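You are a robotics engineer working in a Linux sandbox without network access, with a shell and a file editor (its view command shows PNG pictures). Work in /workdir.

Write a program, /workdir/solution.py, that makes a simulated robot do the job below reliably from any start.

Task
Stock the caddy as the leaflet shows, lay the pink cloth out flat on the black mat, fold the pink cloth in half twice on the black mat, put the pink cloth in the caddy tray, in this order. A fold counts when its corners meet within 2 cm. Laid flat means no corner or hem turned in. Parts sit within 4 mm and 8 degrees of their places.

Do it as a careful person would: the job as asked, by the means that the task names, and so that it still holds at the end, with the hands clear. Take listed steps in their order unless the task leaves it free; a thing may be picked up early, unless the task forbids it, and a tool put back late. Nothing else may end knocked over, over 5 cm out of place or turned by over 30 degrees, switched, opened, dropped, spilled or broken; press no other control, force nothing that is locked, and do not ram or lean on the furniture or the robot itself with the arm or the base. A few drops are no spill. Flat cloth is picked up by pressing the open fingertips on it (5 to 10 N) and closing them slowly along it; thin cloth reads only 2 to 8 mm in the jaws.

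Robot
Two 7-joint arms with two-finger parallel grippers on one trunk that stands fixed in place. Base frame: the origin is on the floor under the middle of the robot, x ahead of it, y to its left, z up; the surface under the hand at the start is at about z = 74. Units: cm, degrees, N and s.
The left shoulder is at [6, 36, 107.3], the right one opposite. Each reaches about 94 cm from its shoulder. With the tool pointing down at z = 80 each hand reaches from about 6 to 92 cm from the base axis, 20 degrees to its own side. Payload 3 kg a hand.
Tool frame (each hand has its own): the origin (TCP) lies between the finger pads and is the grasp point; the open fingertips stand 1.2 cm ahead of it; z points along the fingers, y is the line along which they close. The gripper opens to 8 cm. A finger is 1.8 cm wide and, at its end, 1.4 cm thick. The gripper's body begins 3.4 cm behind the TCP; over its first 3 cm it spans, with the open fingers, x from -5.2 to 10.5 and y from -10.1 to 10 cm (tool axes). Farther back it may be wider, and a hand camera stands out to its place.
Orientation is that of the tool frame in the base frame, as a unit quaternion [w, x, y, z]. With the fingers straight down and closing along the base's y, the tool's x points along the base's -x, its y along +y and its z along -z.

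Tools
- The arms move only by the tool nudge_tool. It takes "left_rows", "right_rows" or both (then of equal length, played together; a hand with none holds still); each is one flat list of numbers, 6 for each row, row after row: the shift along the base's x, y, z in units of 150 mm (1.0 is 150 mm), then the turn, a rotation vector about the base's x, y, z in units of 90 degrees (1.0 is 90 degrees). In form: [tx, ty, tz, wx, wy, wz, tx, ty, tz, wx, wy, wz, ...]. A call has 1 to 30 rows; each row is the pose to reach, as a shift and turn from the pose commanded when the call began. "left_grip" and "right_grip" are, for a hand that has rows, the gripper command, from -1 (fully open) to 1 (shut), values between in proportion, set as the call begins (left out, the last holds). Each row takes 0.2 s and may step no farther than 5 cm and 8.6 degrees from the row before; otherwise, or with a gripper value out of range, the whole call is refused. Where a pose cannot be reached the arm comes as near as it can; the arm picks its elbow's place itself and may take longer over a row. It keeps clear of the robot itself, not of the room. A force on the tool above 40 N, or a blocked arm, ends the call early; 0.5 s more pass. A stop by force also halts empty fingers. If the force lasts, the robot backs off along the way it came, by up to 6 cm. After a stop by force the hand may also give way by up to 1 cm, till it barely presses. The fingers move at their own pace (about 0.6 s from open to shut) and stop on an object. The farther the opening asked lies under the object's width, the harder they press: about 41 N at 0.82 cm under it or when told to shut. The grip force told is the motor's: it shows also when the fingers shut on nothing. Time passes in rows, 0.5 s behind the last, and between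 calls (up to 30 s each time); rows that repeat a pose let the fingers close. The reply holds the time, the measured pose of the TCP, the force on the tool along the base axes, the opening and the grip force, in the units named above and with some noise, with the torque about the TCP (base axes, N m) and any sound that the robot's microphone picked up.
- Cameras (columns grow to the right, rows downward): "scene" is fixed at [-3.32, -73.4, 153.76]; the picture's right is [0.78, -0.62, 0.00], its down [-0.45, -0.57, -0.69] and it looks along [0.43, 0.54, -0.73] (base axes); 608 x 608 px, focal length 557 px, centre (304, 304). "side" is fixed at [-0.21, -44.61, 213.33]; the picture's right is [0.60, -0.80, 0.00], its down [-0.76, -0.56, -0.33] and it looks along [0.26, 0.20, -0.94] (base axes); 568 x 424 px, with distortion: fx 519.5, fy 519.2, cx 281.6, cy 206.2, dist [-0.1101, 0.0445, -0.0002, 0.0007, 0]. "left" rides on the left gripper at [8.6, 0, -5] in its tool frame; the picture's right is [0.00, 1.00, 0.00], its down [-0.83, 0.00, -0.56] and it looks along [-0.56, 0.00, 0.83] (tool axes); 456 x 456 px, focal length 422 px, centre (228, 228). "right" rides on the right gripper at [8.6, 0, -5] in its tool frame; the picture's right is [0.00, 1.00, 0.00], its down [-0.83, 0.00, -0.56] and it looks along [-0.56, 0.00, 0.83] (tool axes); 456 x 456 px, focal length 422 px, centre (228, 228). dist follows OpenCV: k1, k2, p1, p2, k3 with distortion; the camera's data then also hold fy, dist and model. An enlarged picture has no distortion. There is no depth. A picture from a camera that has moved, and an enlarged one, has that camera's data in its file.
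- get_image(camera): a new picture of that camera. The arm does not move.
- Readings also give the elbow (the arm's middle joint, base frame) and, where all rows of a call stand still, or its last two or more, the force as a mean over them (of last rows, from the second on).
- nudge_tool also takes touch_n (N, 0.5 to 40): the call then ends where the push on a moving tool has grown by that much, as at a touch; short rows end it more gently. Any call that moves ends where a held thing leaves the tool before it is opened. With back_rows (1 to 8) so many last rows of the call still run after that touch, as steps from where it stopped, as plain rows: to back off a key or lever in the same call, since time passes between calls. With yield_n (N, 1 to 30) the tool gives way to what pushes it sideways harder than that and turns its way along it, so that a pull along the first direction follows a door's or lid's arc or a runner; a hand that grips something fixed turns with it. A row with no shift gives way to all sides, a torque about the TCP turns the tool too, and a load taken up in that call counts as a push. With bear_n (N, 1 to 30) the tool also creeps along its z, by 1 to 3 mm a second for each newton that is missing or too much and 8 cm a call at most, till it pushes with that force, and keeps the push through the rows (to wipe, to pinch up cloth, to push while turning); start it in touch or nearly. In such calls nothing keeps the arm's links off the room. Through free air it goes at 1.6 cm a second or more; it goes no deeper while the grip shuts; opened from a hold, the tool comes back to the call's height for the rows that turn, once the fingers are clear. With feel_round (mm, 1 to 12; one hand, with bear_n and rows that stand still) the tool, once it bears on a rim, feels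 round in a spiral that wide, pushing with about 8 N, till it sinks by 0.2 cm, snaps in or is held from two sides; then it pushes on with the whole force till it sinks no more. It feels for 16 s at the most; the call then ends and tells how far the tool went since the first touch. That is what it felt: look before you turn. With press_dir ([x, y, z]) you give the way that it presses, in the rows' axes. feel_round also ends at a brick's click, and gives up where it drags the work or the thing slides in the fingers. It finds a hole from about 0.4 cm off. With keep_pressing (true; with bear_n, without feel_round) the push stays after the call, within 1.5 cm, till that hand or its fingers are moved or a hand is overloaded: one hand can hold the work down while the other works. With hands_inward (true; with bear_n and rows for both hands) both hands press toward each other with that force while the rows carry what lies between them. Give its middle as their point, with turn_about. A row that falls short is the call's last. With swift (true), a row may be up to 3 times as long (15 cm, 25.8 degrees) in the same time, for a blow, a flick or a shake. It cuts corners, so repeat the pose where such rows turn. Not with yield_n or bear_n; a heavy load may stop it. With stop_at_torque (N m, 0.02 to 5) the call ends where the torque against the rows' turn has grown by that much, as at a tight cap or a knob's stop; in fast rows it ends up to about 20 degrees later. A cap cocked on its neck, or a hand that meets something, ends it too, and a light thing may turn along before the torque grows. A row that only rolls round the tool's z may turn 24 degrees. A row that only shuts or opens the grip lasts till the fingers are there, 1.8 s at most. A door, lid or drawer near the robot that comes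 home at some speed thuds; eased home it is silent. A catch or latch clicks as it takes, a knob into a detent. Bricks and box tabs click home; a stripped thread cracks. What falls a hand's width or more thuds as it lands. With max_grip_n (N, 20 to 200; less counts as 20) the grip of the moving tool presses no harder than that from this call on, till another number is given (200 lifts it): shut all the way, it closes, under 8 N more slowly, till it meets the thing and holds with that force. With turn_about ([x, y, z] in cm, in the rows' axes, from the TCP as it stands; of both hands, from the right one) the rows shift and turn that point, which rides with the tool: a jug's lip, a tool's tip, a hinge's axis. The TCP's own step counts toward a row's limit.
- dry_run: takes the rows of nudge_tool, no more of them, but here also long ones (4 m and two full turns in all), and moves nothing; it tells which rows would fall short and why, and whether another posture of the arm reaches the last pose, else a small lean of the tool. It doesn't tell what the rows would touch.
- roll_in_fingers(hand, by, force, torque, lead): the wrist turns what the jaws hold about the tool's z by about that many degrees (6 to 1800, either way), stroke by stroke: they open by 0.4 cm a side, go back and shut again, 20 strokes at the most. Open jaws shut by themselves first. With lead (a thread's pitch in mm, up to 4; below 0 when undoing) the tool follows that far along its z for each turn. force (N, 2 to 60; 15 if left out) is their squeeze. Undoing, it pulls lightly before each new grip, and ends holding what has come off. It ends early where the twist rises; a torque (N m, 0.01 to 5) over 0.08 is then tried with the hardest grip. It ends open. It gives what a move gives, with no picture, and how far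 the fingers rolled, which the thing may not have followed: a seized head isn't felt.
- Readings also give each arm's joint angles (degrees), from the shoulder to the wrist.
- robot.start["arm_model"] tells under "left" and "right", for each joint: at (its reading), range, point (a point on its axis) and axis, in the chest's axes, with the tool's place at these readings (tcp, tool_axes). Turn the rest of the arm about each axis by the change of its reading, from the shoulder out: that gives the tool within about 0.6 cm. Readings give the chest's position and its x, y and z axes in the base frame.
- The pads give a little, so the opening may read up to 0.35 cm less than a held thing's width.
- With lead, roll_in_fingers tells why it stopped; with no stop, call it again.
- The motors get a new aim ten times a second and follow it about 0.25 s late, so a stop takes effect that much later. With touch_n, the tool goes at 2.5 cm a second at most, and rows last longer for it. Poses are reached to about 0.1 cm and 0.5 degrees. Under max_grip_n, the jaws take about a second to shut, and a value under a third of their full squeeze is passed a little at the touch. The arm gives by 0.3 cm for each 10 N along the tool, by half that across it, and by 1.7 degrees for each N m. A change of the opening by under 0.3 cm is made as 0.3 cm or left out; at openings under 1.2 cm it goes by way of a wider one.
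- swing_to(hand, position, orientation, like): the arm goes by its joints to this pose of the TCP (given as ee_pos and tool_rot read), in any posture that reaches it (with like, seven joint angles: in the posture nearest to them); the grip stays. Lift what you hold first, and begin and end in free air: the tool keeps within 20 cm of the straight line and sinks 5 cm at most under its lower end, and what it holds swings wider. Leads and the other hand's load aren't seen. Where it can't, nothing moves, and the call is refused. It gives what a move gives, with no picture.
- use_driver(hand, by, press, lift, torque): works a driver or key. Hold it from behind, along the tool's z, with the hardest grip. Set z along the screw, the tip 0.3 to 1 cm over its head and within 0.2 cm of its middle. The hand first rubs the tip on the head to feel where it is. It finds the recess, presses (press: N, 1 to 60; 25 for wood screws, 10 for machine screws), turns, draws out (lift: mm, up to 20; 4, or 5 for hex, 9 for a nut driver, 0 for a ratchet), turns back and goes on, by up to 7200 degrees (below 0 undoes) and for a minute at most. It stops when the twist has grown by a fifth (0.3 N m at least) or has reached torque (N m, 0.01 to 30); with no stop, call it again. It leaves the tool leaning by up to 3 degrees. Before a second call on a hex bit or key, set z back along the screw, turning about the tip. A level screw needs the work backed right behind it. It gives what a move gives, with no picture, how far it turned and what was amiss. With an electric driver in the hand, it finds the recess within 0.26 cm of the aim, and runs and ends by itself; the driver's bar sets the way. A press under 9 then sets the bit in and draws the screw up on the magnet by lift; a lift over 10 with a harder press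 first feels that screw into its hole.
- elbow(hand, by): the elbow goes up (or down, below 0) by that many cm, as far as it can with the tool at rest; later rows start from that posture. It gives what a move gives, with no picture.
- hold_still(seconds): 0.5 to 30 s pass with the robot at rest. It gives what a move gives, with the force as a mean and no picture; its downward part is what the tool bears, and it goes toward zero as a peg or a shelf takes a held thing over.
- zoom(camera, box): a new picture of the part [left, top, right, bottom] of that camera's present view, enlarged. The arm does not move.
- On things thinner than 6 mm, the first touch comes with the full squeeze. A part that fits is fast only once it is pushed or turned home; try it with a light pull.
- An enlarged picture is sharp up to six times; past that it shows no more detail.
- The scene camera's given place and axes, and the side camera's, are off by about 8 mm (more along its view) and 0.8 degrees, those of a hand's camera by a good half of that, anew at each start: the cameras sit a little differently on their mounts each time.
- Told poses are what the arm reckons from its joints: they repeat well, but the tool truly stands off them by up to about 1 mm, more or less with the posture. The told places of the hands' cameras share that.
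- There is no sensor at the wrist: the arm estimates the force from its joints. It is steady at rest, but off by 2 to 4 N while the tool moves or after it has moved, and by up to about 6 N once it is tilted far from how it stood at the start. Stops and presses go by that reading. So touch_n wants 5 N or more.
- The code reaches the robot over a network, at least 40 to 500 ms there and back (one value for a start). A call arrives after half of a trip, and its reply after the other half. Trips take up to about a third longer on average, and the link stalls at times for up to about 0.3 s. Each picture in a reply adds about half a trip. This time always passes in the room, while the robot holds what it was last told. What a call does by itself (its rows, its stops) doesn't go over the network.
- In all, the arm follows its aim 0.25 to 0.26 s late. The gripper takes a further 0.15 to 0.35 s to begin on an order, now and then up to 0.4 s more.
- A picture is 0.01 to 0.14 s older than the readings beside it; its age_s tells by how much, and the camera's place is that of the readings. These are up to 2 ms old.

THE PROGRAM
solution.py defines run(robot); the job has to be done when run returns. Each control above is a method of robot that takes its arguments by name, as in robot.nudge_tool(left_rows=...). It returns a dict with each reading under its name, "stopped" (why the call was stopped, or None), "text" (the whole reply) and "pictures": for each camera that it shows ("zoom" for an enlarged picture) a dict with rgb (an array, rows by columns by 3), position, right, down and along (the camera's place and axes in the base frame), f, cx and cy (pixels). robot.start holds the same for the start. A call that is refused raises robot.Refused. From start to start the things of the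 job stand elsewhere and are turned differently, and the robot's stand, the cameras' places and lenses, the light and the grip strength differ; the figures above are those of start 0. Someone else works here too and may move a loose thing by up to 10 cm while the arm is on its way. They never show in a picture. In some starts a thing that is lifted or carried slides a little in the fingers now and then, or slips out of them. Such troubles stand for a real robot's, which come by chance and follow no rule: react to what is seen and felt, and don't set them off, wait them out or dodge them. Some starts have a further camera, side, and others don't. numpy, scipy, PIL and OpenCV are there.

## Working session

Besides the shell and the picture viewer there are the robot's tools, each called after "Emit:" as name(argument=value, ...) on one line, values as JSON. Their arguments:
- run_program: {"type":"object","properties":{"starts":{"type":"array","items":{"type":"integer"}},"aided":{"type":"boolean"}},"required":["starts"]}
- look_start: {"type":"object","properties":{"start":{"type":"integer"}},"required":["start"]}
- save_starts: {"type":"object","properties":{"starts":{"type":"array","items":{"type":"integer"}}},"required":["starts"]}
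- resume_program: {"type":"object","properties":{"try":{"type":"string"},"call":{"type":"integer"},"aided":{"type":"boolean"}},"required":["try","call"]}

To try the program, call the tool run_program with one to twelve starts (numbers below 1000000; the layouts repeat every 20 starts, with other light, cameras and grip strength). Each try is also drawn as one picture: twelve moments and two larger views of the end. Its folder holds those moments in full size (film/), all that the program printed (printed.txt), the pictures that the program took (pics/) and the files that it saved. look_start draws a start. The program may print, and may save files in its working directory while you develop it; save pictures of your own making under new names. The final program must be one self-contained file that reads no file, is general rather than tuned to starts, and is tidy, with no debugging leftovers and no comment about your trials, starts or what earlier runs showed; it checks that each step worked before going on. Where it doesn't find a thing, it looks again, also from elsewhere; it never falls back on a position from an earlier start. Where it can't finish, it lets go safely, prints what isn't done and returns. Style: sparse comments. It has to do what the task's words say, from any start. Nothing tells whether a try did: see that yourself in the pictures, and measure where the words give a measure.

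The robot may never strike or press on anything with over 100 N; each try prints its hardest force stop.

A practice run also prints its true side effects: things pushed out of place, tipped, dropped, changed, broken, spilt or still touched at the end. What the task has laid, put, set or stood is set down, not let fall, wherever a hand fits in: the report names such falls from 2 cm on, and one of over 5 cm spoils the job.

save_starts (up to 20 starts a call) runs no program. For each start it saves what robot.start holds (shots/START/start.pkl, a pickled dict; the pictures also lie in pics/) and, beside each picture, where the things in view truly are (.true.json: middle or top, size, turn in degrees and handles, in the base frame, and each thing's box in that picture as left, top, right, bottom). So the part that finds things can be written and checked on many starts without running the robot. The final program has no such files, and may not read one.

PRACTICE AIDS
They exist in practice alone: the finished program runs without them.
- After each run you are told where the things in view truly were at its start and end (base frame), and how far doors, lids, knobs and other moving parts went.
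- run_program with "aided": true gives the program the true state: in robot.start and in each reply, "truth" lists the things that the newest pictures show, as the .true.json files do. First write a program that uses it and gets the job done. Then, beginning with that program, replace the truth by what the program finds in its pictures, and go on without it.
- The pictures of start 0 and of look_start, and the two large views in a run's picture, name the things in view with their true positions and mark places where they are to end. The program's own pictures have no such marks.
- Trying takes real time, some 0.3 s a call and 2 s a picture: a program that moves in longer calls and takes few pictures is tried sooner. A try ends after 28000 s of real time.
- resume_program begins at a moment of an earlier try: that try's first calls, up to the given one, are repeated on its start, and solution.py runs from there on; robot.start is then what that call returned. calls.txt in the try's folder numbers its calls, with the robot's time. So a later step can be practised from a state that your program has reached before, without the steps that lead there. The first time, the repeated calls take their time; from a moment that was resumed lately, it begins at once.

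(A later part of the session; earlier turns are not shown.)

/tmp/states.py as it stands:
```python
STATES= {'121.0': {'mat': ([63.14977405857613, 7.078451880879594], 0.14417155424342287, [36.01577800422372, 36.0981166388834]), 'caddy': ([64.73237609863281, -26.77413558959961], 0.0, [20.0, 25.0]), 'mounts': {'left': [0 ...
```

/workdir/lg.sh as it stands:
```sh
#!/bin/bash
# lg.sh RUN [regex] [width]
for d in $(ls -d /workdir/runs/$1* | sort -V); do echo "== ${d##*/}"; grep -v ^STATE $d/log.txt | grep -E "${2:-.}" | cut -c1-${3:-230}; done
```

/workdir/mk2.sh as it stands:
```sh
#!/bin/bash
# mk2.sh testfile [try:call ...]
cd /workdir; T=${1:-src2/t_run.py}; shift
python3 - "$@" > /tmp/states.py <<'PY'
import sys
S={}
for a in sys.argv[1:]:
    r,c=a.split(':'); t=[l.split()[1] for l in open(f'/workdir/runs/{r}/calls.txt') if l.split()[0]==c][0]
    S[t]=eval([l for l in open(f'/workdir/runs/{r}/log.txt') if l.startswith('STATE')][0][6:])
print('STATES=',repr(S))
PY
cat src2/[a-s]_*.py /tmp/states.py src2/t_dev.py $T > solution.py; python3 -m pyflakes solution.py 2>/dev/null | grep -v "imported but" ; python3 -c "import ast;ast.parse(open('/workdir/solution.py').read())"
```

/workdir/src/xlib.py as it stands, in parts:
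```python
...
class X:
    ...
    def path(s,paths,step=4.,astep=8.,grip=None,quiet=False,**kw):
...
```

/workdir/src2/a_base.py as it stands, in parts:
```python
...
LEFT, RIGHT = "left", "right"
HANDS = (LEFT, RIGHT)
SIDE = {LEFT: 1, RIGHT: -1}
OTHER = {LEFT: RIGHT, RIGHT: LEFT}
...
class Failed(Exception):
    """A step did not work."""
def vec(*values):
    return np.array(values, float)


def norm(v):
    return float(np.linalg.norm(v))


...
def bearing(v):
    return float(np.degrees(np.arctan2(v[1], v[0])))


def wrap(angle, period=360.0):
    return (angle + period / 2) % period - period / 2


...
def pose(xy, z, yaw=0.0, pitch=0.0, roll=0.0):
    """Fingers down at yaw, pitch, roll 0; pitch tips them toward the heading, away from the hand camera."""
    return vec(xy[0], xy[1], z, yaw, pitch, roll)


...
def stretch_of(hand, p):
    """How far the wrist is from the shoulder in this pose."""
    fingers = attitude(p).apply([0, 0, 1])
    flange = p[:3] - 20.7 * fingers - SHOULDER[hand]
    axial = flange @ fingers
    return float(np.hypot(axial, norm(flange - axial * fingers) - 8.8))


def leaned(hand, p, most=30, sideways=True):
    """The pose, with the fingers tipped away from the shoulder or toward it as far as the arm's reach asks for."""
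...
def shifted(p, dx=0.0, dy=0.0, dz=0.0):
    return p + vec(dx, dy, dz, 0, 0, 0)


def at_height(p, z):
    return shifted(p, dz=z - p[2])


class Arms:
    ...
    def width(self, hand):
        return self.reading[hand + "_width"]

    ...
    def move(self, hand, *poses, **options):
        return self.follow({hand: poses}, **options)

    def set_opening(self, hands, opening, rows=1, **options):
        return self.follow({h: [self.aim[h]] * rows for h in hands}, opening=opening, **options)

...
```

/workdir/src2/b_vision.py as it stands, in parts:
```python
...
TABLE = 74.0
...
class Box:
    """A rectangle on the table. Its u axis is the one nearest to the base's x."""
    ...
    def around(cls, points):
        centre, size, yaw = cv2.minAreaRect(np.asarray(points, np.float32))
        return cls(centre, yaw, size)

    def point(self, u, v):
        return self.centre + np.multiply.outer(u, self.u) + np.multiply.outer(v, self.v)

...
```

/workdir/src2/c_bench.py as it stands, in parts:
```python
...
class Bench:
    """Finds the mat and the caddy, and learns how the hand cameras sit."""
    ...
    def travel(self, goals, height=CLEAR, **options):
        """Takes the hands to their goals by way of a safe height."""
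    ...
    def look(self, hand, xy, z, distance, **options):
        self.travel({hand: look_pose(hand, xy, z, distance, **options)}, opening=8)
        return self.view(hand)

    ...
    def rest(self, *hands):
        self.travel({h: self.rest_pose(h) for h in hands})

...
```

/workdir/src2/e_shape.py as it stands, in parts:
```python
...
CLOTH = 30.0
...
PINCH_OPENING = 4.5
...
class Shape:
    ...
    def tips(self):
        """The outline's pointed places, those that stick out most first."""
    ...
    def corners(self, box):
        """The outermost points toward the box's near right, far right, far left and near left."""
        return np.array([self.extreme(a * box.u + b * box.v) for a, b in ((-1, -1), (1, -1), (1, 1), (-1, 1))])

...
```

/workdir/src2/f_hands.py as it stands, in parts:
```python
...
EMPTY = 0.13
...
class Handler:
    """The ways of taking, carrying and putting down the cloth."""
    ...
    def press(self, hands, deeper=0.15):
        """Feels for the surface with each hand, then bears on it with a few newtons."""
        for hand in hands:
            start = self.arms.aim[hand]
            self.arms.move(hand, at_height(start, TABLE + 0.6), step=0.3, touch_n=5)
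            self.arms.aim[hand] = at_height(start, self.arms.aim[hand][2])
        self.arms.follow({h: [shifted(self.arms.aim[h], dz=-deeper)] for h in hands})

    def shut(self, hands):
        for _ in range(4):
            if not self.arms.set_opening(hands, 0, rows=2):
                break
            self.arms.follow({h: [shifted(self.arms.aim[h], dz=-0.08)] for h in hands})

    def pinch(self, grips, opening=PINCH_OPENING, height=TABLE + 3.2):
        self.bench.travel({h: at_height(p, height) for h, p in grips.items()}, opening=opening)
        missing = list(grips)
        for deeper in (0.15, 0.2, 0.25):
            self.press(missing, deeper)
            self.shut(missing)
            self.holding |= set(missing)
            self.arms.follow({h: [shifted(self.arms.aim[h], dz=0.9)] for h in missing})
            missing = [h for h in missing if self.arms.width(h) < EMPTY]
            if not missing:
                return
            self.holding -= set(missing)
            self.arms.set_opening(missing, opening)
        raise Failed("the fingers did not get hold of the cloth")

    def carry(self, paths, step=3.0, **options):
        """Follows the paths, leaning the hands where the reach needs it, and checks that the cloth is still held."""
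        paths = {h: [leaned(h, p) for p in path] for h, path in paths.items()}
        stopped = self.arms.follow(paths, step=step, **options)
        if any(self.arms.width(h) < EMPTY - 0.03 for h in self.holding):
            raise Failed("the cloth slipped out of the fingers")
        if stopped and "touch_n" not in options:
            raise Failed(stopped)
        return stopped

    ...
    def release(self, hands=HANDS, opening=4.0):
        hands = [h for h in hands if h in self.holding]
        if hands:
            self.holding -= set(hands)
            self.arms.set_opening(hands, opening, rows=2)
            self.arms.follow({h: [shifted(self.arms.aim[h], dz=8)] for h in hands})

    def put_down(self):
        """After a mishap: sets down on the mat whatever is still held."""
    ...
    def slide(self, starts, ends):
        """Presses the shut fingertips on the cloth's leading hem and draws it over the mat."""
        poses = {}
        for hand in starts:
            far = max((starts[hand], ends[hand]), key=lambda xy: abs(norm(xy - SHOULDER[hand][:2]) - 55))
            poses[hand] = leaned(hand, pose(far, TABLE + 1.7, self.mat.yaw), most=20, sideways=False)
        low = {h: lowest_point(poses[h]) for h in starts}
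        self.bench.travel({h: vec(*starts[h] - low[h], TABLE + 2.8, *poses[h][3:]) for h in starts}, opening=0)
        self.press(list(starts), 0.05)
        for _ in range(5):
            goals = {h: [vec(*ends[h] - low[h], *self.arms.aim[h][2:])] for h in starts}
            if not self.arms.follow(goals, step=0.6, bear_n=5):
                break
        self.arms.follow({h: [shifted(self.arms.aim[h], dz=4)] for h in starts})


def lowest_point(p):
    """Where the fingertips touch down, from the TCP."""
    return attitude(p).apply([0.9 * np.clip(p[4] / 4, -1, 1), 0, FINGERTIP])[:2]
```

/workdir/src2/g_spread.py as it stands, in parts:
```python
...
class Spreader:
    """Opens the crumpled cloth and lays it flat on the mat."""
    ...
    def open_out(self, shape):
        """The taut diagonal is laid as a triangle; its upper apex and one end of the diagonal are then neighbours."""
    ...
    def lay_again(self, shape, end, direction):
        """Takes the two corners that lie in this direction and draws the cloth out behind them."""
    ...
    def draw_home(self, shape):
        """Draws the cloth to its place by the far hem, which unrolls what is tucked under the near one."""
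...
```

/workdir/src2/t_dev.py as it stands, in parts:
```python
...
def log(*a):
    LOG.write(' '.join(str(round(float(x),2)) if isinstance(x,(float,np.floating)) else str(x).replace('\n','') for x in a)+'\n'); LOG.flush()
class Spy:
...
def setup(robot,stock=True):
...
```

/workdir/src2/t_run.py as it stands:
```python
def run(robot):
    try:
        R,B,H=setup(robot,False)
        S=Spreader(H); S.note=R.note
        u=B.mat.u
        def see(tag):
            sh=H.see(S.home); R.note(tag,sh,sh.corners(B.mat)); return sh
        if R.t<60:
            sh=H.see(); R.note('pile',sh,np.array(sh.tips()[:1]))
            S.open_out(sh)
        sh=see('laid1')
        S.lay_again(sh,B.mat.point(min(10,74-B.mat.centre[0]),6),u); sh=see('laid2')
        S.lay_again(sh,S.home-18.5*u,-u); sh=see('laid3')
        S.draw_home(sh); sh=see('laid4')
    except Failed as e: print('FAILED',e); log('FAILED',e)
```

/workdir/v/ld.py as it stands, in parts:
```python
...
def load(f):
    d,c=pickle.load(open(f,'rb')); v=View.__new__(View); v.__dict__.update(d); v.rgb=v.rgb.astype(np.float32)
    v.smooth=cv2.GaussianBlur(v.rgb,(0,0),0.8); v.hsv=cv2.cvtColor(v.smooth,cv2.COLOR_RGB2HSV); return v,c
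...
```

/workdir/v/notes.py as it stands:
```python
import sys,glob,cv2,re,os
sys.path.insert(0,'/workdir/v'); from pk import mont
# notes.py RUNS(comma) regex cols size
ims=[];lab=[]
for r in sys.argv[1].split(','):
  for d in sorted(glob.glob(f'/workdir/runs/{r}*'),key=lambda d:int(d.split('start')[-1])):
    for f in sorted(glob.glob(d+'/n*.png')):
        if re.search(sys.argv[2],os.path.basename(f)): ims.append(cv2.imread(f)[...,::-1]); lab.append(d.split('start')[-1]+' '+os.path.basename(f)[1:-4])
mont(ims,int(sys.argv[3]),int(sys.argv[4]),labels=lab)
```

Emit:
resume_program(try="046_start5", call=64, aided=true)

```text
start 5: the program ran to its end; ended at 243 s after 49 calls; force stops 5, the hardest at 40 N; side effects: none; picture: runs/048_start5/film.png
truly, at the start (base frame, cm): spray bottle middle [42.3, -40.8, 79.7], turned -155.0 degrees; glue stick middle [36.9, -26.8, 78.6], turned 97.0 degrees; oil dropper middle [34.4, -11.1, 78.4], turned -117.0 degrees; tube of nozzle needles middle [40.9, -14.7, 78.3], turned -114.0 degrees; pink cloth middle [55.7, 44.9, 76.2], its own corners [[45.7, 39.8, 74.1], [56.1, 42.7, 74.1], [61.4, 56.4, 74.1], [56.1, 37.4, 74.1]], 20% lying open; black mat top [53.2, 17.0, 74.3], turned -90.0 degrees; caddy tray top [54.7, -19.5, 74.7], turned -90.0 degrees; cleaning caddy middle [54.7, -16.8, 75.6], turned -90.0 degrees; test cube middle [92.1, -31.7, 75.5], turned -81.0 degrees; leaflet middle [87.1, 12.9, 87.3], turned -94.0 degrees
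truly, at the end (base frame, cm): spray bottle middle [42.3, -40.8, 79.7], turned -155.0 degrees; glue stick middle [36.9, -26.8, 78.6], turned 97.0 degrees; oil dropper middle [34.4, -11.1, 78.4], turned -117.0 degrees; tube of nozzle needles middle [40.9, -14.7, 78.3], turned -114.0 degrees; pink cloth middle [51.3, 18.6, 74.4], its own corners [[38.2, 2.7, 74.4], [67.4, 5.2, 74.4], [64.2, 34.6, 75.1], [35.4, 31.9, 74.4]], 100% lying open; black mat top [53.2, 17.0, 74.3], turned -90.0 degrees; caddy tray top [54.7, -19.5, 74.7], turned -90.0 degrees; leaflet middle [87.1, 12.9, 87.3], turned -94.0 degrees
```

```bash
cd /workdir; ls -lt --time-style=full-iso runs | head -4; ./lg.sh '04[78]' . 250; python3 v/notes.py 047,048 laid 4 456
```

```text
total 344
drwxr-xr-x 4 agent agent 4096 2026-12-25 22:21:29.395588286 +0000 048_start5
drwxr-xr-x 4 agent agent 4096 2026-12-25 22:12:58.859588286 +0000 047_start2
drwxr-xr-x 4 agent agent 4096 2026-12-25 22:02:36.983588286 +0000 046_start11
== 047_start2
[4] 124 laid1 area 0.900 [[39.5 -5. ] [66.2 -5.2] [68.5 24.4] [39.2 23.3]] | ([[39.4, -5.0, 74.5], [39.1, 23.3, 73.7], [68.5, 24.3, 74.4], [66.2, -5.2, 74.4]], 0.92, 76.3)
   pinch {'left': ([65.1, 23.1, 76.5, -94.4, 0.0, 0.0], 0.24), 'right': ([63.0, -3.5, 76.5, 85.6, 0.0, 0.0], 0.24)}
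[12] 144 edge 26.98 | ([[57.2, -1.9, 80.6], [55.5, 26.9, 80.5], [57.5, 28.1, 104.2], [57.6, -1.9, 104.2]], 0.06, 107.1)
[19] 158 laid2 area 0.882 [[47.9 -2.2] [74.5 -2.4] [74.5 28.8] [47.9 27.3]] | ([[48.1, -2.0, 74.8], [47.9, 27.3, 74.6], [74.3, 27.8, 74.1], [73.6, -1.6, 74.4]], 0.88, 77.3)
   pinch {'left': ([51.3, 25.8, 76.4, -90.0, 0.0, 0.0], 0.24), 'right': ([51.4, -1.0, 76.5, 90.0, 0.0, 0.0], 0.24)}
[27] 176 edge 27.09 | ([[58.2, -5.8, 104.3], [58.3, 23.9, 104.1], [58.6, 24.1, 80.6], [57.6, -5.0, 80.6]], 0.06, 107.2)
[36] 192 laid3 area 0.876 [[41.6 -6.2] [67.9 -5.5] [67.9 24.1] [41.5 24.4]] | ([[41.7, -5.6, 74.1], [41.5, 23.7, 74.1], [68.0, 23.9, 74.4], [67.9, -5.5, 74.4]], 0.89, 76.9)
[46] 211 laid4 area 0.999 [[45.8 -6.6] [75.4 -5.9] [74.7 23.6] [45.1 23. ]] | ([[45.8, -6.5, 74.4], [45.0, 22.9, 74.6], [74.8, 23.6, 74.4], [75.5, -5.9, 74.4]], 1.0, 74.8)
== 048_start5
[2] 130 laid1 area 0.776 [[32.4  6. ] [59.7  4. ] [61.8 32.4] [33.1 29.6]] | ([[32.7, 6.1, 75.0], [59.8, 3.9, 74.4], [61.9, 32.6, 74.4], [35.9, 32.0, 74.5]], 0.81, 77.2)
   pinch {'left': ([58.4, 29.1, 76.5, -94.3, 0.0, 0.0], 0.38), 'right': ([56.3, 5.5, 76.5, 85.7, 0.0, 0.0], 0.26)}
[15] 163 edge 24.87 | ([[47.2, 12.1, 81.1], [48.4, 9.5, 104.8], [46.7, 38.8, 106.0], [46.3, 38.1, 83.5]], 0.1, 107.6)
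[22] 179 laid2 area 0.784 [[38.1 12. ] [64.3 10.1] [66.5 38.6] [41.  36.9]] | ([[38.1, 12.1, 74.4], [64.7, 9.9, 74.4], [67.2, 38.3, 74.9], [44.4, 39.4, 74.2]], 0.81, 77.0)
   pinch {'left': ([44.4, 35.5, 76.5, -96.5, 0.0, 0.0], 0.22), 'right': ([41.5, 12.9, 76.5, 83.5, 0.0, 0.0], 0.22)}
[30] 202 edge 23.76 | ([[51.1, 5.6, 104.3], [50.7, 7.8, 80.8], [53.9, 36.2, 82.5], [48.2, 32.4, 102.7]], 0.09, 107.1)
[37] 218 laid3 area 0.846 [[33.4  5.5] [60.5  8.1] [58.1 37.1] [33.6 33. ]] | ([[33.9, 5.8, 74.3], [60.6, 8.0, 74.4], [58.4, 37.0, 75.1], [33.2, 33.4, 74.1]], 0.86, 77.1)
   ! 229.6 stopped in row 5 (left hand): the force on the tool passed its limit at 40 
   ! 231.0 stopped in row 4 (left hand): the force on the tool passed its limit at 40 
   ! 232.4 stopped in row 4 (left hand): the force on the tool passed its limit at 40 
   ! 234.7 stopped in row 9 (left hand): the force on the tool passed its limit at 40 
   ! 236.0 stopped in row 4 (left hand): the force on the tool passed its limit at 40 
[49] 242 laid4 area 0.974 [[38.1  2.8] [67.2  5.3] [64.1 34.7] [35.6 32. ]] | ([[38.2, 2.7, 74.4], [67.4, 5.2, 74.4], [64.2, 34.6, 75.1], [35.4, 31.9, 74.4]], 1.0, 75.3)
```

View /workdir/v/m.png

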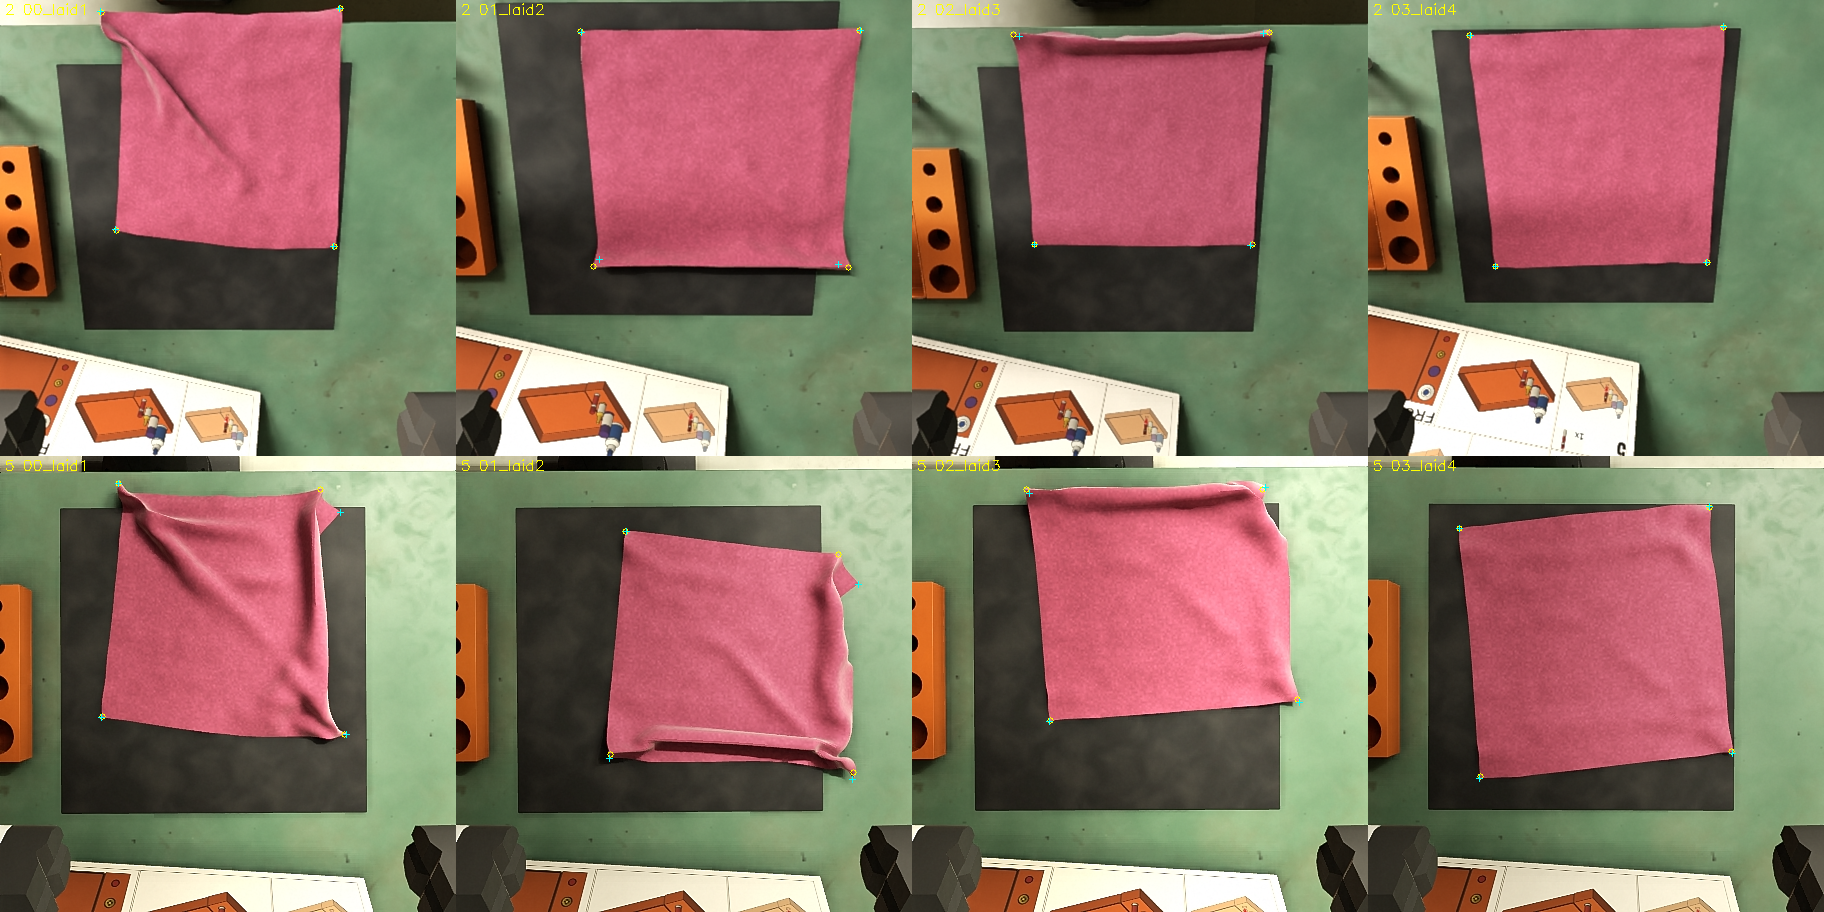

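```bash
cd /workdir
python3 - <<'EOF'
p='src2/f_hands.py'; s=open(p).read()
a=s.index('        self.press(list(starts), 0.05)'); b=s.index('        self.arms.follow({h: [shifted(self.arms.aim[h], dz=4)]')
s=s[:a]+'''        self.press(list(starts), 0.12)
        levels = {h: self.arms.aim[h][2] for h in starts}
        for ease in (0, 0.05, 0.1):
            goals = {h: [vec(*ends[h] - low[h], levels[h] + ease, *poses[h][3:])] for h in starts}
            if not self.arms.follow(goals, step=0.6):
                break
'''+s[b:]
open(p,'w').write(s)
EOF
cat > src2/h_fold.py <<'EOF'


# ---------------------------------------------------------------- folding and stowing

# The hands' way while the hanging fold is drawn out: distance past the middle of where it comes to lie, and height.
FOLD_WAY = ((-10.0, 19.0), (-10.0, 16.0), (-5.0, 11.0), (1.0, 5.5), (5.0, 3.5), (6.5, 2.7))
STOW_WAY = ((-8.5, 17.0), (-7.0, 14.0), (-2.5, 9.0), (1.5, 5.5), (4.5, 4.0), (5.5, 3.3))


class Folder:
    """Folds by pinching both ends of the fold line, lifting till the halves hang together, and drawing them out."""

    def __init__(self, handler, home):
        self.do, self.arms, self.mat, self.home = handler, handler.arms, handler.mat, home

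    def draw_out(self, middle, direction, thickness=0.0):
        """Lays what hangs between the hands with its middle here and the fold toward direction."""
        held = {h: self.arms.aim[h] for h in HANDS}
        across = vec(-direction[1], direction[0])
        span = held[LEFT][:2] - held[RIGHT][:2]
        across *= np.sign(across @ span)
        turn = wrap(bearing(across) - bearing(span))
        paths = {h: [shifted(p, dz=9)] for h, p in held.items()}
        for hand, p in held.items():
            line = middle + SIDE[hand] * across * norm(span) / 2
            paths[hand] += [pose(line + s * direction, TABLE + z + thickness, p[3] + turn, p[4]) for s, z in FOLD_WAY]
        self.do.carry({h: path[:2] for h, path in paths.items()}, step=2.0)
        self.do.carry({h: path[2:] for h, path in paths.items()}, step=1.5)
        self.do.release()

    def first_grips(self, shape):
        box = Box.around(shape.outline)
        far = LEFT if box.centre[1] > 0 else RIGHT
        grips = {}
        for hand, side in ((OTHER[far], -1), (far, 1)):
            spot = shape.hem_at(box.point(side * CLOTH / 2, 0.0), side * box.u) - side * 1.3 * box.u
            worst = pose(spot - SIDE[hand] * 8 * box.v, TABLE + 2, box.yaw)
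            grip = pose(spot, 0, box.yaw, 15 if side < 0 else leaned(hand, worst, 16, False)[4])
            grips[hand] = shifted(grip, *-lowest_point(grip))
        return grips

    def fold_first(self, shape):
        self.do.pinch(self.first_grips(shape))
        self.draw_out(self.home, -self.mat.v)

    def second_grips(self, shape):
        box = Box.around(shape.outline)
        grips = {}
        for hand, inside, pitch in ((LEFT, 0.3, 15), (RIGHT, 0.6, 8)):
            out = SIDE[hand] * box.v
            grip = pose(shape.hem_at(box.centre + CLOTH / 4 * out, out) - inside * out, 0, bearing(-out), pitch)
            grips[hand] = shifted(grip, *-lowest_point(grip))
        return grips

    def fold_second(self, shape):
        grips = self.second_grips(shape)
        self.do.pinch(grips, opening=5, in_turn=True)
        self.draw_out(self.home - (3.5 + np.clip(self.home[0] - 60, 0, 3)) * self.mat.u, -self.mat.u, 0.2)

    def stow(self, shape, tray):
        """Scoops up the last fold, one finger on the mat and one on the cloth, and draws it out in the tray."""
        box = Box.around(shape.outline)
        edge = shape.hem_at(box.point(-box.size[0] / 2, 0), -box.u)
        self.do.bench.rest(LEFT)
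        self.do.bench.travel({RIGHT: pose(edge + 2.0 * box.u, TABLE + 4, box.yaw + 90, 0, 2)}, opening=5)
        self.do.press([RIGHT], 0.12)
        for opening in np.arange(4.3, 0.7, -0.7):
            self.arms.move(RIGHT, shifted(self.arms.aim[RIGHT], *0.35 * box.u), opening=opening)
        self.do.shut([RIGHT])
        self.do.holding.add(RIGHT)
        self.note("scooped", self.arms.width(RIGHT))
        held = self.arms.aim[RIGHT]
        way = [pose(tray.centre - s * tray.u, TABLE + z, tray.yaw + 90) for s, z in STOW_WAY]
        self.do.carry({RIGHT: [shifted(held, *6 * box.u, 10), at_height(shifted(held, *10 * box.u), TABLE + 30),
                               at_height(way[0], TABLE + 30), shifted(way[0], dz=4)]}, step=2.0)
        self.do.carry({RIGHT: way}, step=1.5)
        self.do.release(opening=3)

    def note(self, *what):
        pass
EOF
python3 - <<'EOF'
p='/workdir/src2/f_hands.py'; s=open(p).read()
a=s.index('    def pinch('); b=s.index('    def carry(')
s=s[:a]+'''    def pinch(self, grips, opening=PINCH_OPENING, height=TABLE + 3.2, in_turn=False):
        self.bench.travel({h: at_height(p, height) for h, p in grips.items()}, opening=opening)
        for missing in [[h] for h in grips] if in_turn else [list(grips)]:
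            for deeper in (0.15, 0.2, 0.25):
                self.press(missing, deeper)
                self.shut(missing)
                self.arms.follow({h: [shifted(self.arms.aim[h], dz=0.1 if in_turn else 0.9)] for h in missing})
                self.holding |= {h for h in missing if self.arms.width(h) >= EMPTY}
                missing = [h for h in missing if h not in self.holding]
                if not missing:
                    break
                self.arms.follow({h: [shifted(self.arms.aim[h], dz=0.8)] for h in missing})
                self.arms.set_opening(missing, opening)
            else:
                raise Failed("the fingers did not get hold of the cloth")

'''+s[b:]
open(p,'w').write(s)
EOF
cat > src2/t_air.py <<'EOF'
class Fake:
    def __init__(s,box): s.box=box; s.outline=np.array([box.point(a*box.size[0]/2,b*box.size[1]/2) for a in(-1,1) for b in(-1,1)])
    def hem_at(s,p,o): return p
def run(robot):
    R=Spy(robot); B=Bench(R)
    of=B.arms.follow; rec=[]
    def follow(paths,**k):
        r=of(paths,**k); rec.append((B.arms.reading['left_joint angles'],B.arms.reading['right_joint angles'],dict(B.arms.aim)))
        if r: log('   !',r,R.t,{h:(p[-1].round(0).tolist(),B.arms.aim[h].round(0).tolist(),round(stretch_of(h,p[-1])),B.arms.reading[h+'_joint angles']) for h,p in paths.items()})
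        return r
    B.arms.follow=follow
    B.arms.follow({h: [at_height(B.arms.aim[h], 112), pose((46, y), 122, 0, -22)] for h, y in ((LEFT, 14), (RIGHT, -28))}, opening=8)
    B.mat=Box(R.T['black mat']['top'][:2] if 'top' in R.T['black mat'] else R.T['black mat']['middle'][:2],0,(36,36))
    H=Handler(B); S=Spreader(H); F=Folder(H,S.home)
    H.carry=lambda paths,step=3,**k: B.arms.follow({h:[leaned(h,p) for p in path] for h,path in paths.items()},step=3)
    B.rest(LEFT,RIGHT); log('fold1')
    B.travel({h:at_height(p,76.5) for h,p in F.first_grips(Fake(Box(S.home,0,(30,30)))).items()},opening=4.5); log(B.arms.aim,B.arms.reading['left_elbow'],B.arms.reading['right_elbow'])
    F.draw_out(S.home,-B.mat.v)
    B.rest(LEFT,RIGHT); log('fold2')
    B.travel({h:at_height(p,76.5) for h,p in F.second_grips(Fake(Box(S.home,0,(30,15)))).items()},opening=4.5); log(B.arms.aim)
    F.draw_out(S.home - (3.5 + np.clip(S.home[0] - 60, 0, 3)) * B.mat.u, -B.mat.u, 0.2)
    pickle.dump((rec,robot.start['arm_model']),open('rec.pkl','wb'))
EOF
./mk2.sh src2/t_air.py
```

```text
(no output)
```

Emit:
run_program(starts=[0,3,5,12,14,2], aided=true)

```text
start 0: the program ran to its end; ended at 29 s after 9 calls; force stops 0; side effects: none; picture: runs/049_start0/film.png
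truly, at the start (base frame, cm): spray bottle middle [41.8, -59.6, 79.7], turned 163.0 degrees; glue stick middle [34.1, -53.5, 78.6], turned 84.0 degrees; oil dropper middle [36.2, -37.7, 78.4], turned -85.0 degrees; tube of nozzle needles middle [34.7, -31.7, 78.3], turned -90.0 degrees; pink cloth middle [56.8, 28.4, 76.0], its own corners [[45.3, 24.0, 74.1], [56.9, 26.7, 74.1], [64.9, 39.3, 74.1], [56.2, 21.8, 74.1]], 25% lying open; black mat top [48.2, -8.0, 74.3], turned -90.0 degrees; caddy tray top [49.7, -44.5, 74.7], turned -90.0 degrees; leaflet middle [81.2, -15.0, 87.3], turned -97.0 degrees; cleaning caddy middle [49.7, -41.8, 75.6], turned -90.0 degrees
truly, at the end (base frame, cm): spray bottle middle [41.8, -59.6, 79.7], turned 163.0 degrees; glue stick middle [34.1, -53.5, 78.6], turned 84.0 degrees; oil dropper middle [36.2, -37.7, 78.4], turned -85.0 degrees; tube of nozzle needles middle [34.7, -31.7, 78.3], turned -90.0 degrees; pink cloth middle [56.8, 28.4, 76.0], its own corners [[45.3, 24.0, 74.1], [56.9, 26.7, 74.1], [64.9, 39.3, 74.1], [56.2, 21.8, 74.1]], 25% lying open; black mat top [48.2, -8.0, 74.3], turned -90.0 degrees; caddy tray top [49.7, -44.5, 74.7], turned -90.0 degrees; cleaning caddy middle [49.7, -41.8, 75.6], turned -90.0 degrees; leaflet middle [81.2, -15.0, 87.3], turned -97.0 degrees

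start 3: the program ran to its end; ended at 29 s after 9 calls; force stops 0; side effects: none; picture: runs/049_start3/film.png
truly, at the start (base frame, cm): spray bottle middle [52.5, -43.5, 79.7], turned -147.0 degrees; glue stick middle [48.6, -15.5, 78.6], turned 16.0 degrees; oil dropper middle [53.5, -19.9, 78.4], turned -100.0 degrees; tube of nozzle needles middle [57.2, -13.7, 78.3], turned -99.0 degrees; pink cloth middle [67.2, 41.3, 76.0], its own corners [[57.6, 41.5, 74.4], [68.0, 41.2, 74.1], [75.9, 51.1, 74.2], [61.8, 36.9, 74.1]], 21% lying open; black mat top [68.2, 12.0, 74.3], turned -90.0 degrees; caddy tray top [69.7, -24.5, 74.7], turned -90.0 degrees; cleaning caddy middle [69.7, -21.8, 75.6], turned -90.0 degrees
truly, at the end (base frame, cm): spray bottle middle [52.5, -43.5, 79.7], turned -147.0 degrees; glue stick middle [48.6, -15.5, 78.6], turned 16.0 degrees; oil dropper middle [53.5, -19.9, 78.4], turned -100.0 degrees; tube of nozzle needles middle [57.2, -13.7, 78.3], turned -99.0 degrees; pink cloth middle [67.2, 41.3, 76.0], its own corners [[57.6, 41.5, 74.4], [68.0, 41.2, 74.1], [75.9, 51.1, 74.2], [61.8, 36.9, 74.1]], 21% lying open; black mat top [68.2, 12.0, 74.3], turned -90.0 degrees; caddy tray top [69.7, -24.5, 74.7], turned -90.0 degrees; cleaning caddy middle [69.7, -21.8, 75.6], turned -90.0 degrees

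start 5: the program ran to its end; ended at 28 s after 9 calls; force stops 0; side effects: none; picture: runs/049_start5/film.png
truly, at the start (base frame, cm): spray bottle middle [42.3, -40.8, 79.7], turned -155.0 degrees; glue stick middle [36.9, -26.8, 78.6], turned 97.0 degrees; oil dropper middle [34.4, -11.1, 78.4], turned -117.0 degrees; tube of nozzle needles middle [40.9, -14.7, 78.3], turned -114.0 degrees; pink cloth middle [55.7, 44.9, 76.2], its own corners [[45.7, 39.8, 74.1], [56.1, 42.7, 74.1], [61.4, 56.4, 74.1], [56.1, 37.4, 74.1]], 20% lying open; black mat top [53.2, 17.0, 74.3], turned -90.0 degrees; caddy tray top [54.7, -19.5, 74.7], turned -90.0 degrees; cleaning caddy middle [54.7, -16.8, 75.6], turned -90.0 degrees; test cube middle [92.1, -31.7, 75.5], turned -81.0 degrees; leaflet middle [87.1, 12.9, 87.3], turned -94.0 degrees
truly, at the end (base frame, cm): spray bottle middle [42.3, -40.8, 79.7], turned -155.0 degrees; glue stick middle [36.9, -26.8, 78.6], turned 97.0 degrees; oil dropper middle [34.4, -11.1, 78.4], turned -117.0 degrees; tube of nozzle needles middle [40.9, -14.7, 78.3], turned -114.0 degrees; pink cloth middle [55.7, 44.9, 76.2], its own corners [[45.7, 39.8, 74.1], [56.1, 42.7, 74.1], [61.4, 56.4, 74.1], [56.1, 37.4, 74.1]], 20% lying open; black mat top [53.2, 17.0, 74.3], turned -90.0 degrees; caddy tray top [54.7, -19.5, 74.7], turned -90.0 degrees; cleaning caddy middle [54.7, -16.8, 75.6], turned -90.0 degrees; leaflet middle [87.1, 12.9, 87.3], turned -94.0 degrees

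start 12: the program ran to its end; ended at 32 s after 9 calls; force stops 0; side effects: none; picture: runs/049_start12/film.png
truly, at the start (base frame, cm): spray bottle middle [38.2, -64.5, 79.7], turned 146.0 degrees; glue stick middle [40.2, -55.0, 78.6], turned -172.0 degrees; oil dropper middle [35.8, -53.4, 78.4], turned -114.0 degrees; tube of nozzle needles middle [36.5, -49.0, 78.3], turned -74.0 degrees; pink cloth middle [60.9, 9.3, 76.1], its own corners [[51.3, 3.4, 74.1], [61.1, 7.6, 74.1], [67.9, 20.8, 74.1], [62.4, 3.5, 74.1]], 21% lying open; black mat top [53.2, -23.0, 74.3], turned -90.0 degrees; caddy tray top [54.7, -59.5, 74.7], turned -90.0 degrees; cleaning caddy middle [54.7, -56.8, 75.6], turned -90.0 degrees; leaflet middle [87.8, -26.2, 87.3], turned -78.0 degrees
truly, at the end (base frame, cm): spray bottle middle [38.2, -64.5, 79.7], turned 146.0 degrees; glue stick middle [40.2, -55.0, 78.6], turned -172.0 degrees; oil dropper middle [35.8, -53.4, 78.4], turned -114.0 degrees; tube of nozzle needles middle [36.5, -49.0, 78.3], turned -74.0 degrees; pink cloth middle [60.9, 9.3, 76.1], its own corners [[51.3, 3.4, 74.1], [61.1, 7.6, 74.1], [67.9, 20.8, 74.1], [62.4, 3.5, 74.1]], 21% lying open; black mat top [53.2, -23.0, 74.3], turned -90.0 degrees; caddy tray top [54.7, -59.5, 74.7], turned -90.0 degrees; cleaning caddy middle [54.7, -56.8, 75.6], turned -90.0 degrees; leaflet middle [87.8, -26.2, 87.3], turned -78.0 degrees

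start 14: the program ran to its end; ended at 31 s after 9 calls; force stops 0; side effects: none; picture: runs/049_start14/film.png
truly, at the start (base frame, cm): spray bottle middle [46.0, -56.9, 79.7], turned 147.0 degrees; glue stick middle [51.5, -30.4, 78.6], turned -95.0 degrees; oil dropper middle [48.3, -36.9, 78.4], turned -120.0 degrees; tube of nozzle needles middle [52.0, -35.7, 78.3], turned -94.0 degrees; pink cloth middle [69.0, 18.8, 75.9], its own corners [[57.8, 15.3, 74.1], [68.0, 19.2, 74.1], [77.3, 29.7, 74.2], [70.7, 10.1, 74.1]], 27% lying open; black mat top [63.2, -8.0, 74.3], turned -90.0 degrees; caddy tray top [64.7, -44.5, 74.7], turned -90.0 degrees; cleaning caddy middle [64.7, -41.8, 75.6], turned -90.0 degrees
truly, at the end (base frame, cm): spray bottle middle [46.0, -56.9, 79.7], turned 147.0 degrees; glue stick middle [51.5, -30.4, 78.6], turned -95.0 degrees; oil dropper middle [48.3, -36.9, 78.4], turned -120.0 degrees; tube of nozzle needles middle [52.0, -35.7, 78.3], turned -94.0 degrees; pink cloth middle [69.0, 18.8, 75.9], its own corners [[57.8, 15.3, 74.1], [68.0, 19.2, 74.1], [77.3, 29.7, 74.2], [70.7, 10.1, 74.1]], 27% lying open; black mat top [63.2, -8.0, 74.3], turned -90.0 degrees; caddy tray top [64.7, -44.5, 74.7], turned -90.0 degrees; cleaning caddy middle [64.7, -41.8, 75.6], turned -90.0 degrees

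start 2: the program ran to its end; ended at 27 s after 9 calls; force stops 0; side effects: none; picture: runs/049_start2/film.png
truly, at the start (base frame, cm): spray bottle middle [43.7, -34.7, 79.7], turned -29.0 degrees; glue stick middle [48.9, -42.6, 78.6], turned -119.0 degrees; oil dropper middle [48.1, -23.4, 78.4], turned -109.0 degrees; tube of nozzle needles middle [48.7, -19.3, 78.3], turned -123.0 degrees; pink cloth middle [69.0, 41.4, 76.0], its own corners [[58.5, 37.6, 74.1], [68.9, 40.3, 74.1], [74.7, 50.8, 74.1], [71.0, 33.1, 74.3]], 20% lying open; black mat top [63.2, 7.0, 74.3], turned -90.0 degrees; caddy tray top [64.7, -29.5, 74.7], turned -90.0 degrees; cleaning caddy middle [64.7, -26.8, 75.6], turned -90.0 degrees
truly, at the end (base frame, cm): spray bottle middle [43.7, -34.7, 79.7], turned -29.0 degrees; glue stick middle [48.9, -42.6, 78.6], turned -119.0 degrees; oil dropper middle [48.1, -23.4, 78.4], turned -109.0 degrees; tube of nozzle needles middle [48.7, -19.3, 78.3], turned -123.0 degrees; pink cloth middle [69.0, 41.4, 76.0], its own corners [[58.5, 37.6, 74.1], [68.9, 40.3, 74.1], [74.7, 50.8, 74.1], [71.0, 33.1, 74.3]], 20% lying open; black mat top [63.2, 7.0, 74.3], turned -90.0 degrees; caddy tray top [64.7, -29.5, 74.7], turned -90.0 degrees; cleaning caddy middle [64.7, -26.8, 75.6], turned -90.0 degrees
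```

```bash
cd /workdir; ./lg.sh 049 . 330
```

```text
== 049_start0
fold1
{'left': array([36.1, -6.2, 76.5,  0. , 15. ,  0. ]), 'right': array([62.9, -6.2, 76.5,  0. ,  0. ,  0. ])} [23.61, 20.89, 130.29] [32.2, -26.8, 124.5]
fold2
{'left': array([ 49.2,   0.4,  76.5, -90. ,  15. ,   0. ]), 'right': array([ 49.2, -12.4,  76.5,  90. ,   8. ,   0. ])}
== 049_start2
fold1
{'left': array([74.9,  8.8, 76.5,  0. ,  0. ,  0. ]), 'right': array([48.1,  8.8, 76.5,  0. , 15. ,  0. ])} [35.5, 25.58, 116.7] [27.29, -20.21, 126.41]
fold2
{'left': array([ 61.2,  15.4,  76.5, -90. ,  15. ,   0. ]), 'right': array([61.2,  2.6, 76.5, 90. ,  8. ,  0. ])}
== 049_start3
fold1
{'left': array([80.6, 13.8, 76.5,  0. ,  8. ,  0. ]), 'right': array([53.1, 13.8, 76.5,  0. , 15. ,  0. ])} [37.0, 28.7, 114.4] [28.01, -17.39, 122.7]
fold2
{'left': array([ 66.2,  20.4,  76.5, -90. ,  15. ,   0. ]), 'right': array([66.2,  7.6, 76.5, 90. ,  8. ,  0. ])}
== 049_start5
fold1
{'left': array([67.9, 18.8, 76.5,  0. ,  0. ,  0. ]), 'right': array([41.1, 18.8, 76.5,  0. , 15. ,  0. ])} [32.9, 29.8, 124.79] [25.6, -15.9, 124.0]
fold2
{'left': array([ 54.2,  25.4,  76.5, -90. ,  15. ,   0. ]), 'right': array([54.2, 12.6, 76.5, 90. ,  8. ,  0. ])}
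== 049_start12
fold1
{'left': array([ 41.1, -21.2,  76.5,   0. ,  15. ,   0. ]), 'right': array([ 67.9, -21.2,  76.5,   0. ,   0. ,   0. ])} [23.68, 13.6, 123.22] [33.49, -34.2, 124.78]
fold2
{'left': array([ 54.2, -14.6,  76.5, -90. ,  15. ,   0. ]), 'right': array([ 54.2, -27.4,  76.5,  90. ,   8. ,   0. ])}
== 049_start14
fold1
{'left': array([48.1, -6.2, 76.5,  0. , 15. ,  0. ]), 'right': array([75.7, -6.2, 76.5,  0. ,  4. ,  0. ])} [25.0, 19.12, 127.79] [35.4, -24.7, 115.8]
fold2
{'left': array([ 61.2,   0.4,  76.5, -90. ,  15. ,   0. ]), 'right': array([ 61.2, -12.4,  76.5,  90. ,   8. ,   0. ])}
```

```bash
cd /workdir; cat > v/fk.py <<'EOF'
import pickle,glob,numpy as np
from scipy.spatial.transform import Rotation as Ro
def fk(m,q):
    J=m['joints'] if 'joints' in m else None
    R=np.eye(3); t=np.zeros(3); P=[]
    for j,a in zip(J,q):
        p=np.array(j['point']); ax=np.array(j['axis']); P.append(R@p+t)
        r=Ro.from_rotvec(ax/np.linalg.norm(ax)*np.radians(a-j['at'])).as_matrix()
        t=t+R@(p-r@p); R=R@r
    P.append(R@np.array(m['tcp'])+t); return np.array(P)+[0,0,107.28]
def pts(P):
    z=P[7]-P[6]; z/=np.linalg.norm(z)
    return np.concatenate([np.linspace(P[3],P[5],15),np.linspace(P[5],P[6],5),np.linspace(P[6]-4*z,P[7]-9*z,8)])
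for f in sorted(glob.glob('/workdir/runs/049*/rec.pkl')):
    rec,m=pickle.load(open(f,'rb')); out=[]
    for l,r,_ in rec:
        a,b=pts(fk(m['left'],l)),pts(fk(m['right'],r)); out.append(round(np.linalg.norm(a[:,None]-b,axis=2).min(),1))
    print(f[-20:],*out)
EOF
python3 v/fk.py 2>&1 | tail -8
cat > src2/t_run.py <<'EOF'
def run(robot):
    try:
        R,B,H=setup(robot,False)
        S=Spreader(H); S.note=R.note; F=Folder(H,S.home); F.note=R.note
        u=B.mat.u
        def see(tag,d=50):
            sh=H.see(S.home,d); R.note(tag,sh,sh.corners(B.mat),Box.around(sh.outline).size); return sh
        sh=H.see(); R.note('pile',sh,np.array(sh.tips()[:1]))
        for k in range(3):
            try: S.open_out(sh); break
            except Failed as e: log('FAILED',e); H.put_down(); sh=H.see()
        sh=see('laid1')
        S.lay_again(sh,B.mat.point(min(10,74-B.mat.centre[0]),6),u); sh=see('laid2')
        S.lay_again(sh,S.home-18.5*u,-u); sh=see('laid3')
        S.draw_home(sh); sh=see('flat',42)
        F.fold_first(sh); sh=see('fold1',36)
        F.fold_second(sh); sh=see('fold2',28)
        F.stow(sh,Box(B.caddy.point(0,-2.7),B.caddy.yaw,(18.6,18.6)))
        R.note('tray',B.look(RIGHT,B.caddy.point(0,-2.7),TABLE,32))
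    except Failed as e: print('FAILED',e); log('FAILED',e)
EOF
./mk2.sh
```

```text
Traceback (most recent call last):
  File "/workdir/v/fk.py", line 17, in <module>
    a,b=pts(fk(m['left'],l)),pts(fk(m['right'],r)); out.append(round(np.linalg.norm(a[:,None]-b,axis=2).min(),1))
            ~~^^^^^^^^^^^^^
  File "/workdir/v/fk.py", line 6, in fk
    for j,a in zip(J,q):
               ~~~^^^^^
TypeError: 'NoneType' object is not iterable
```

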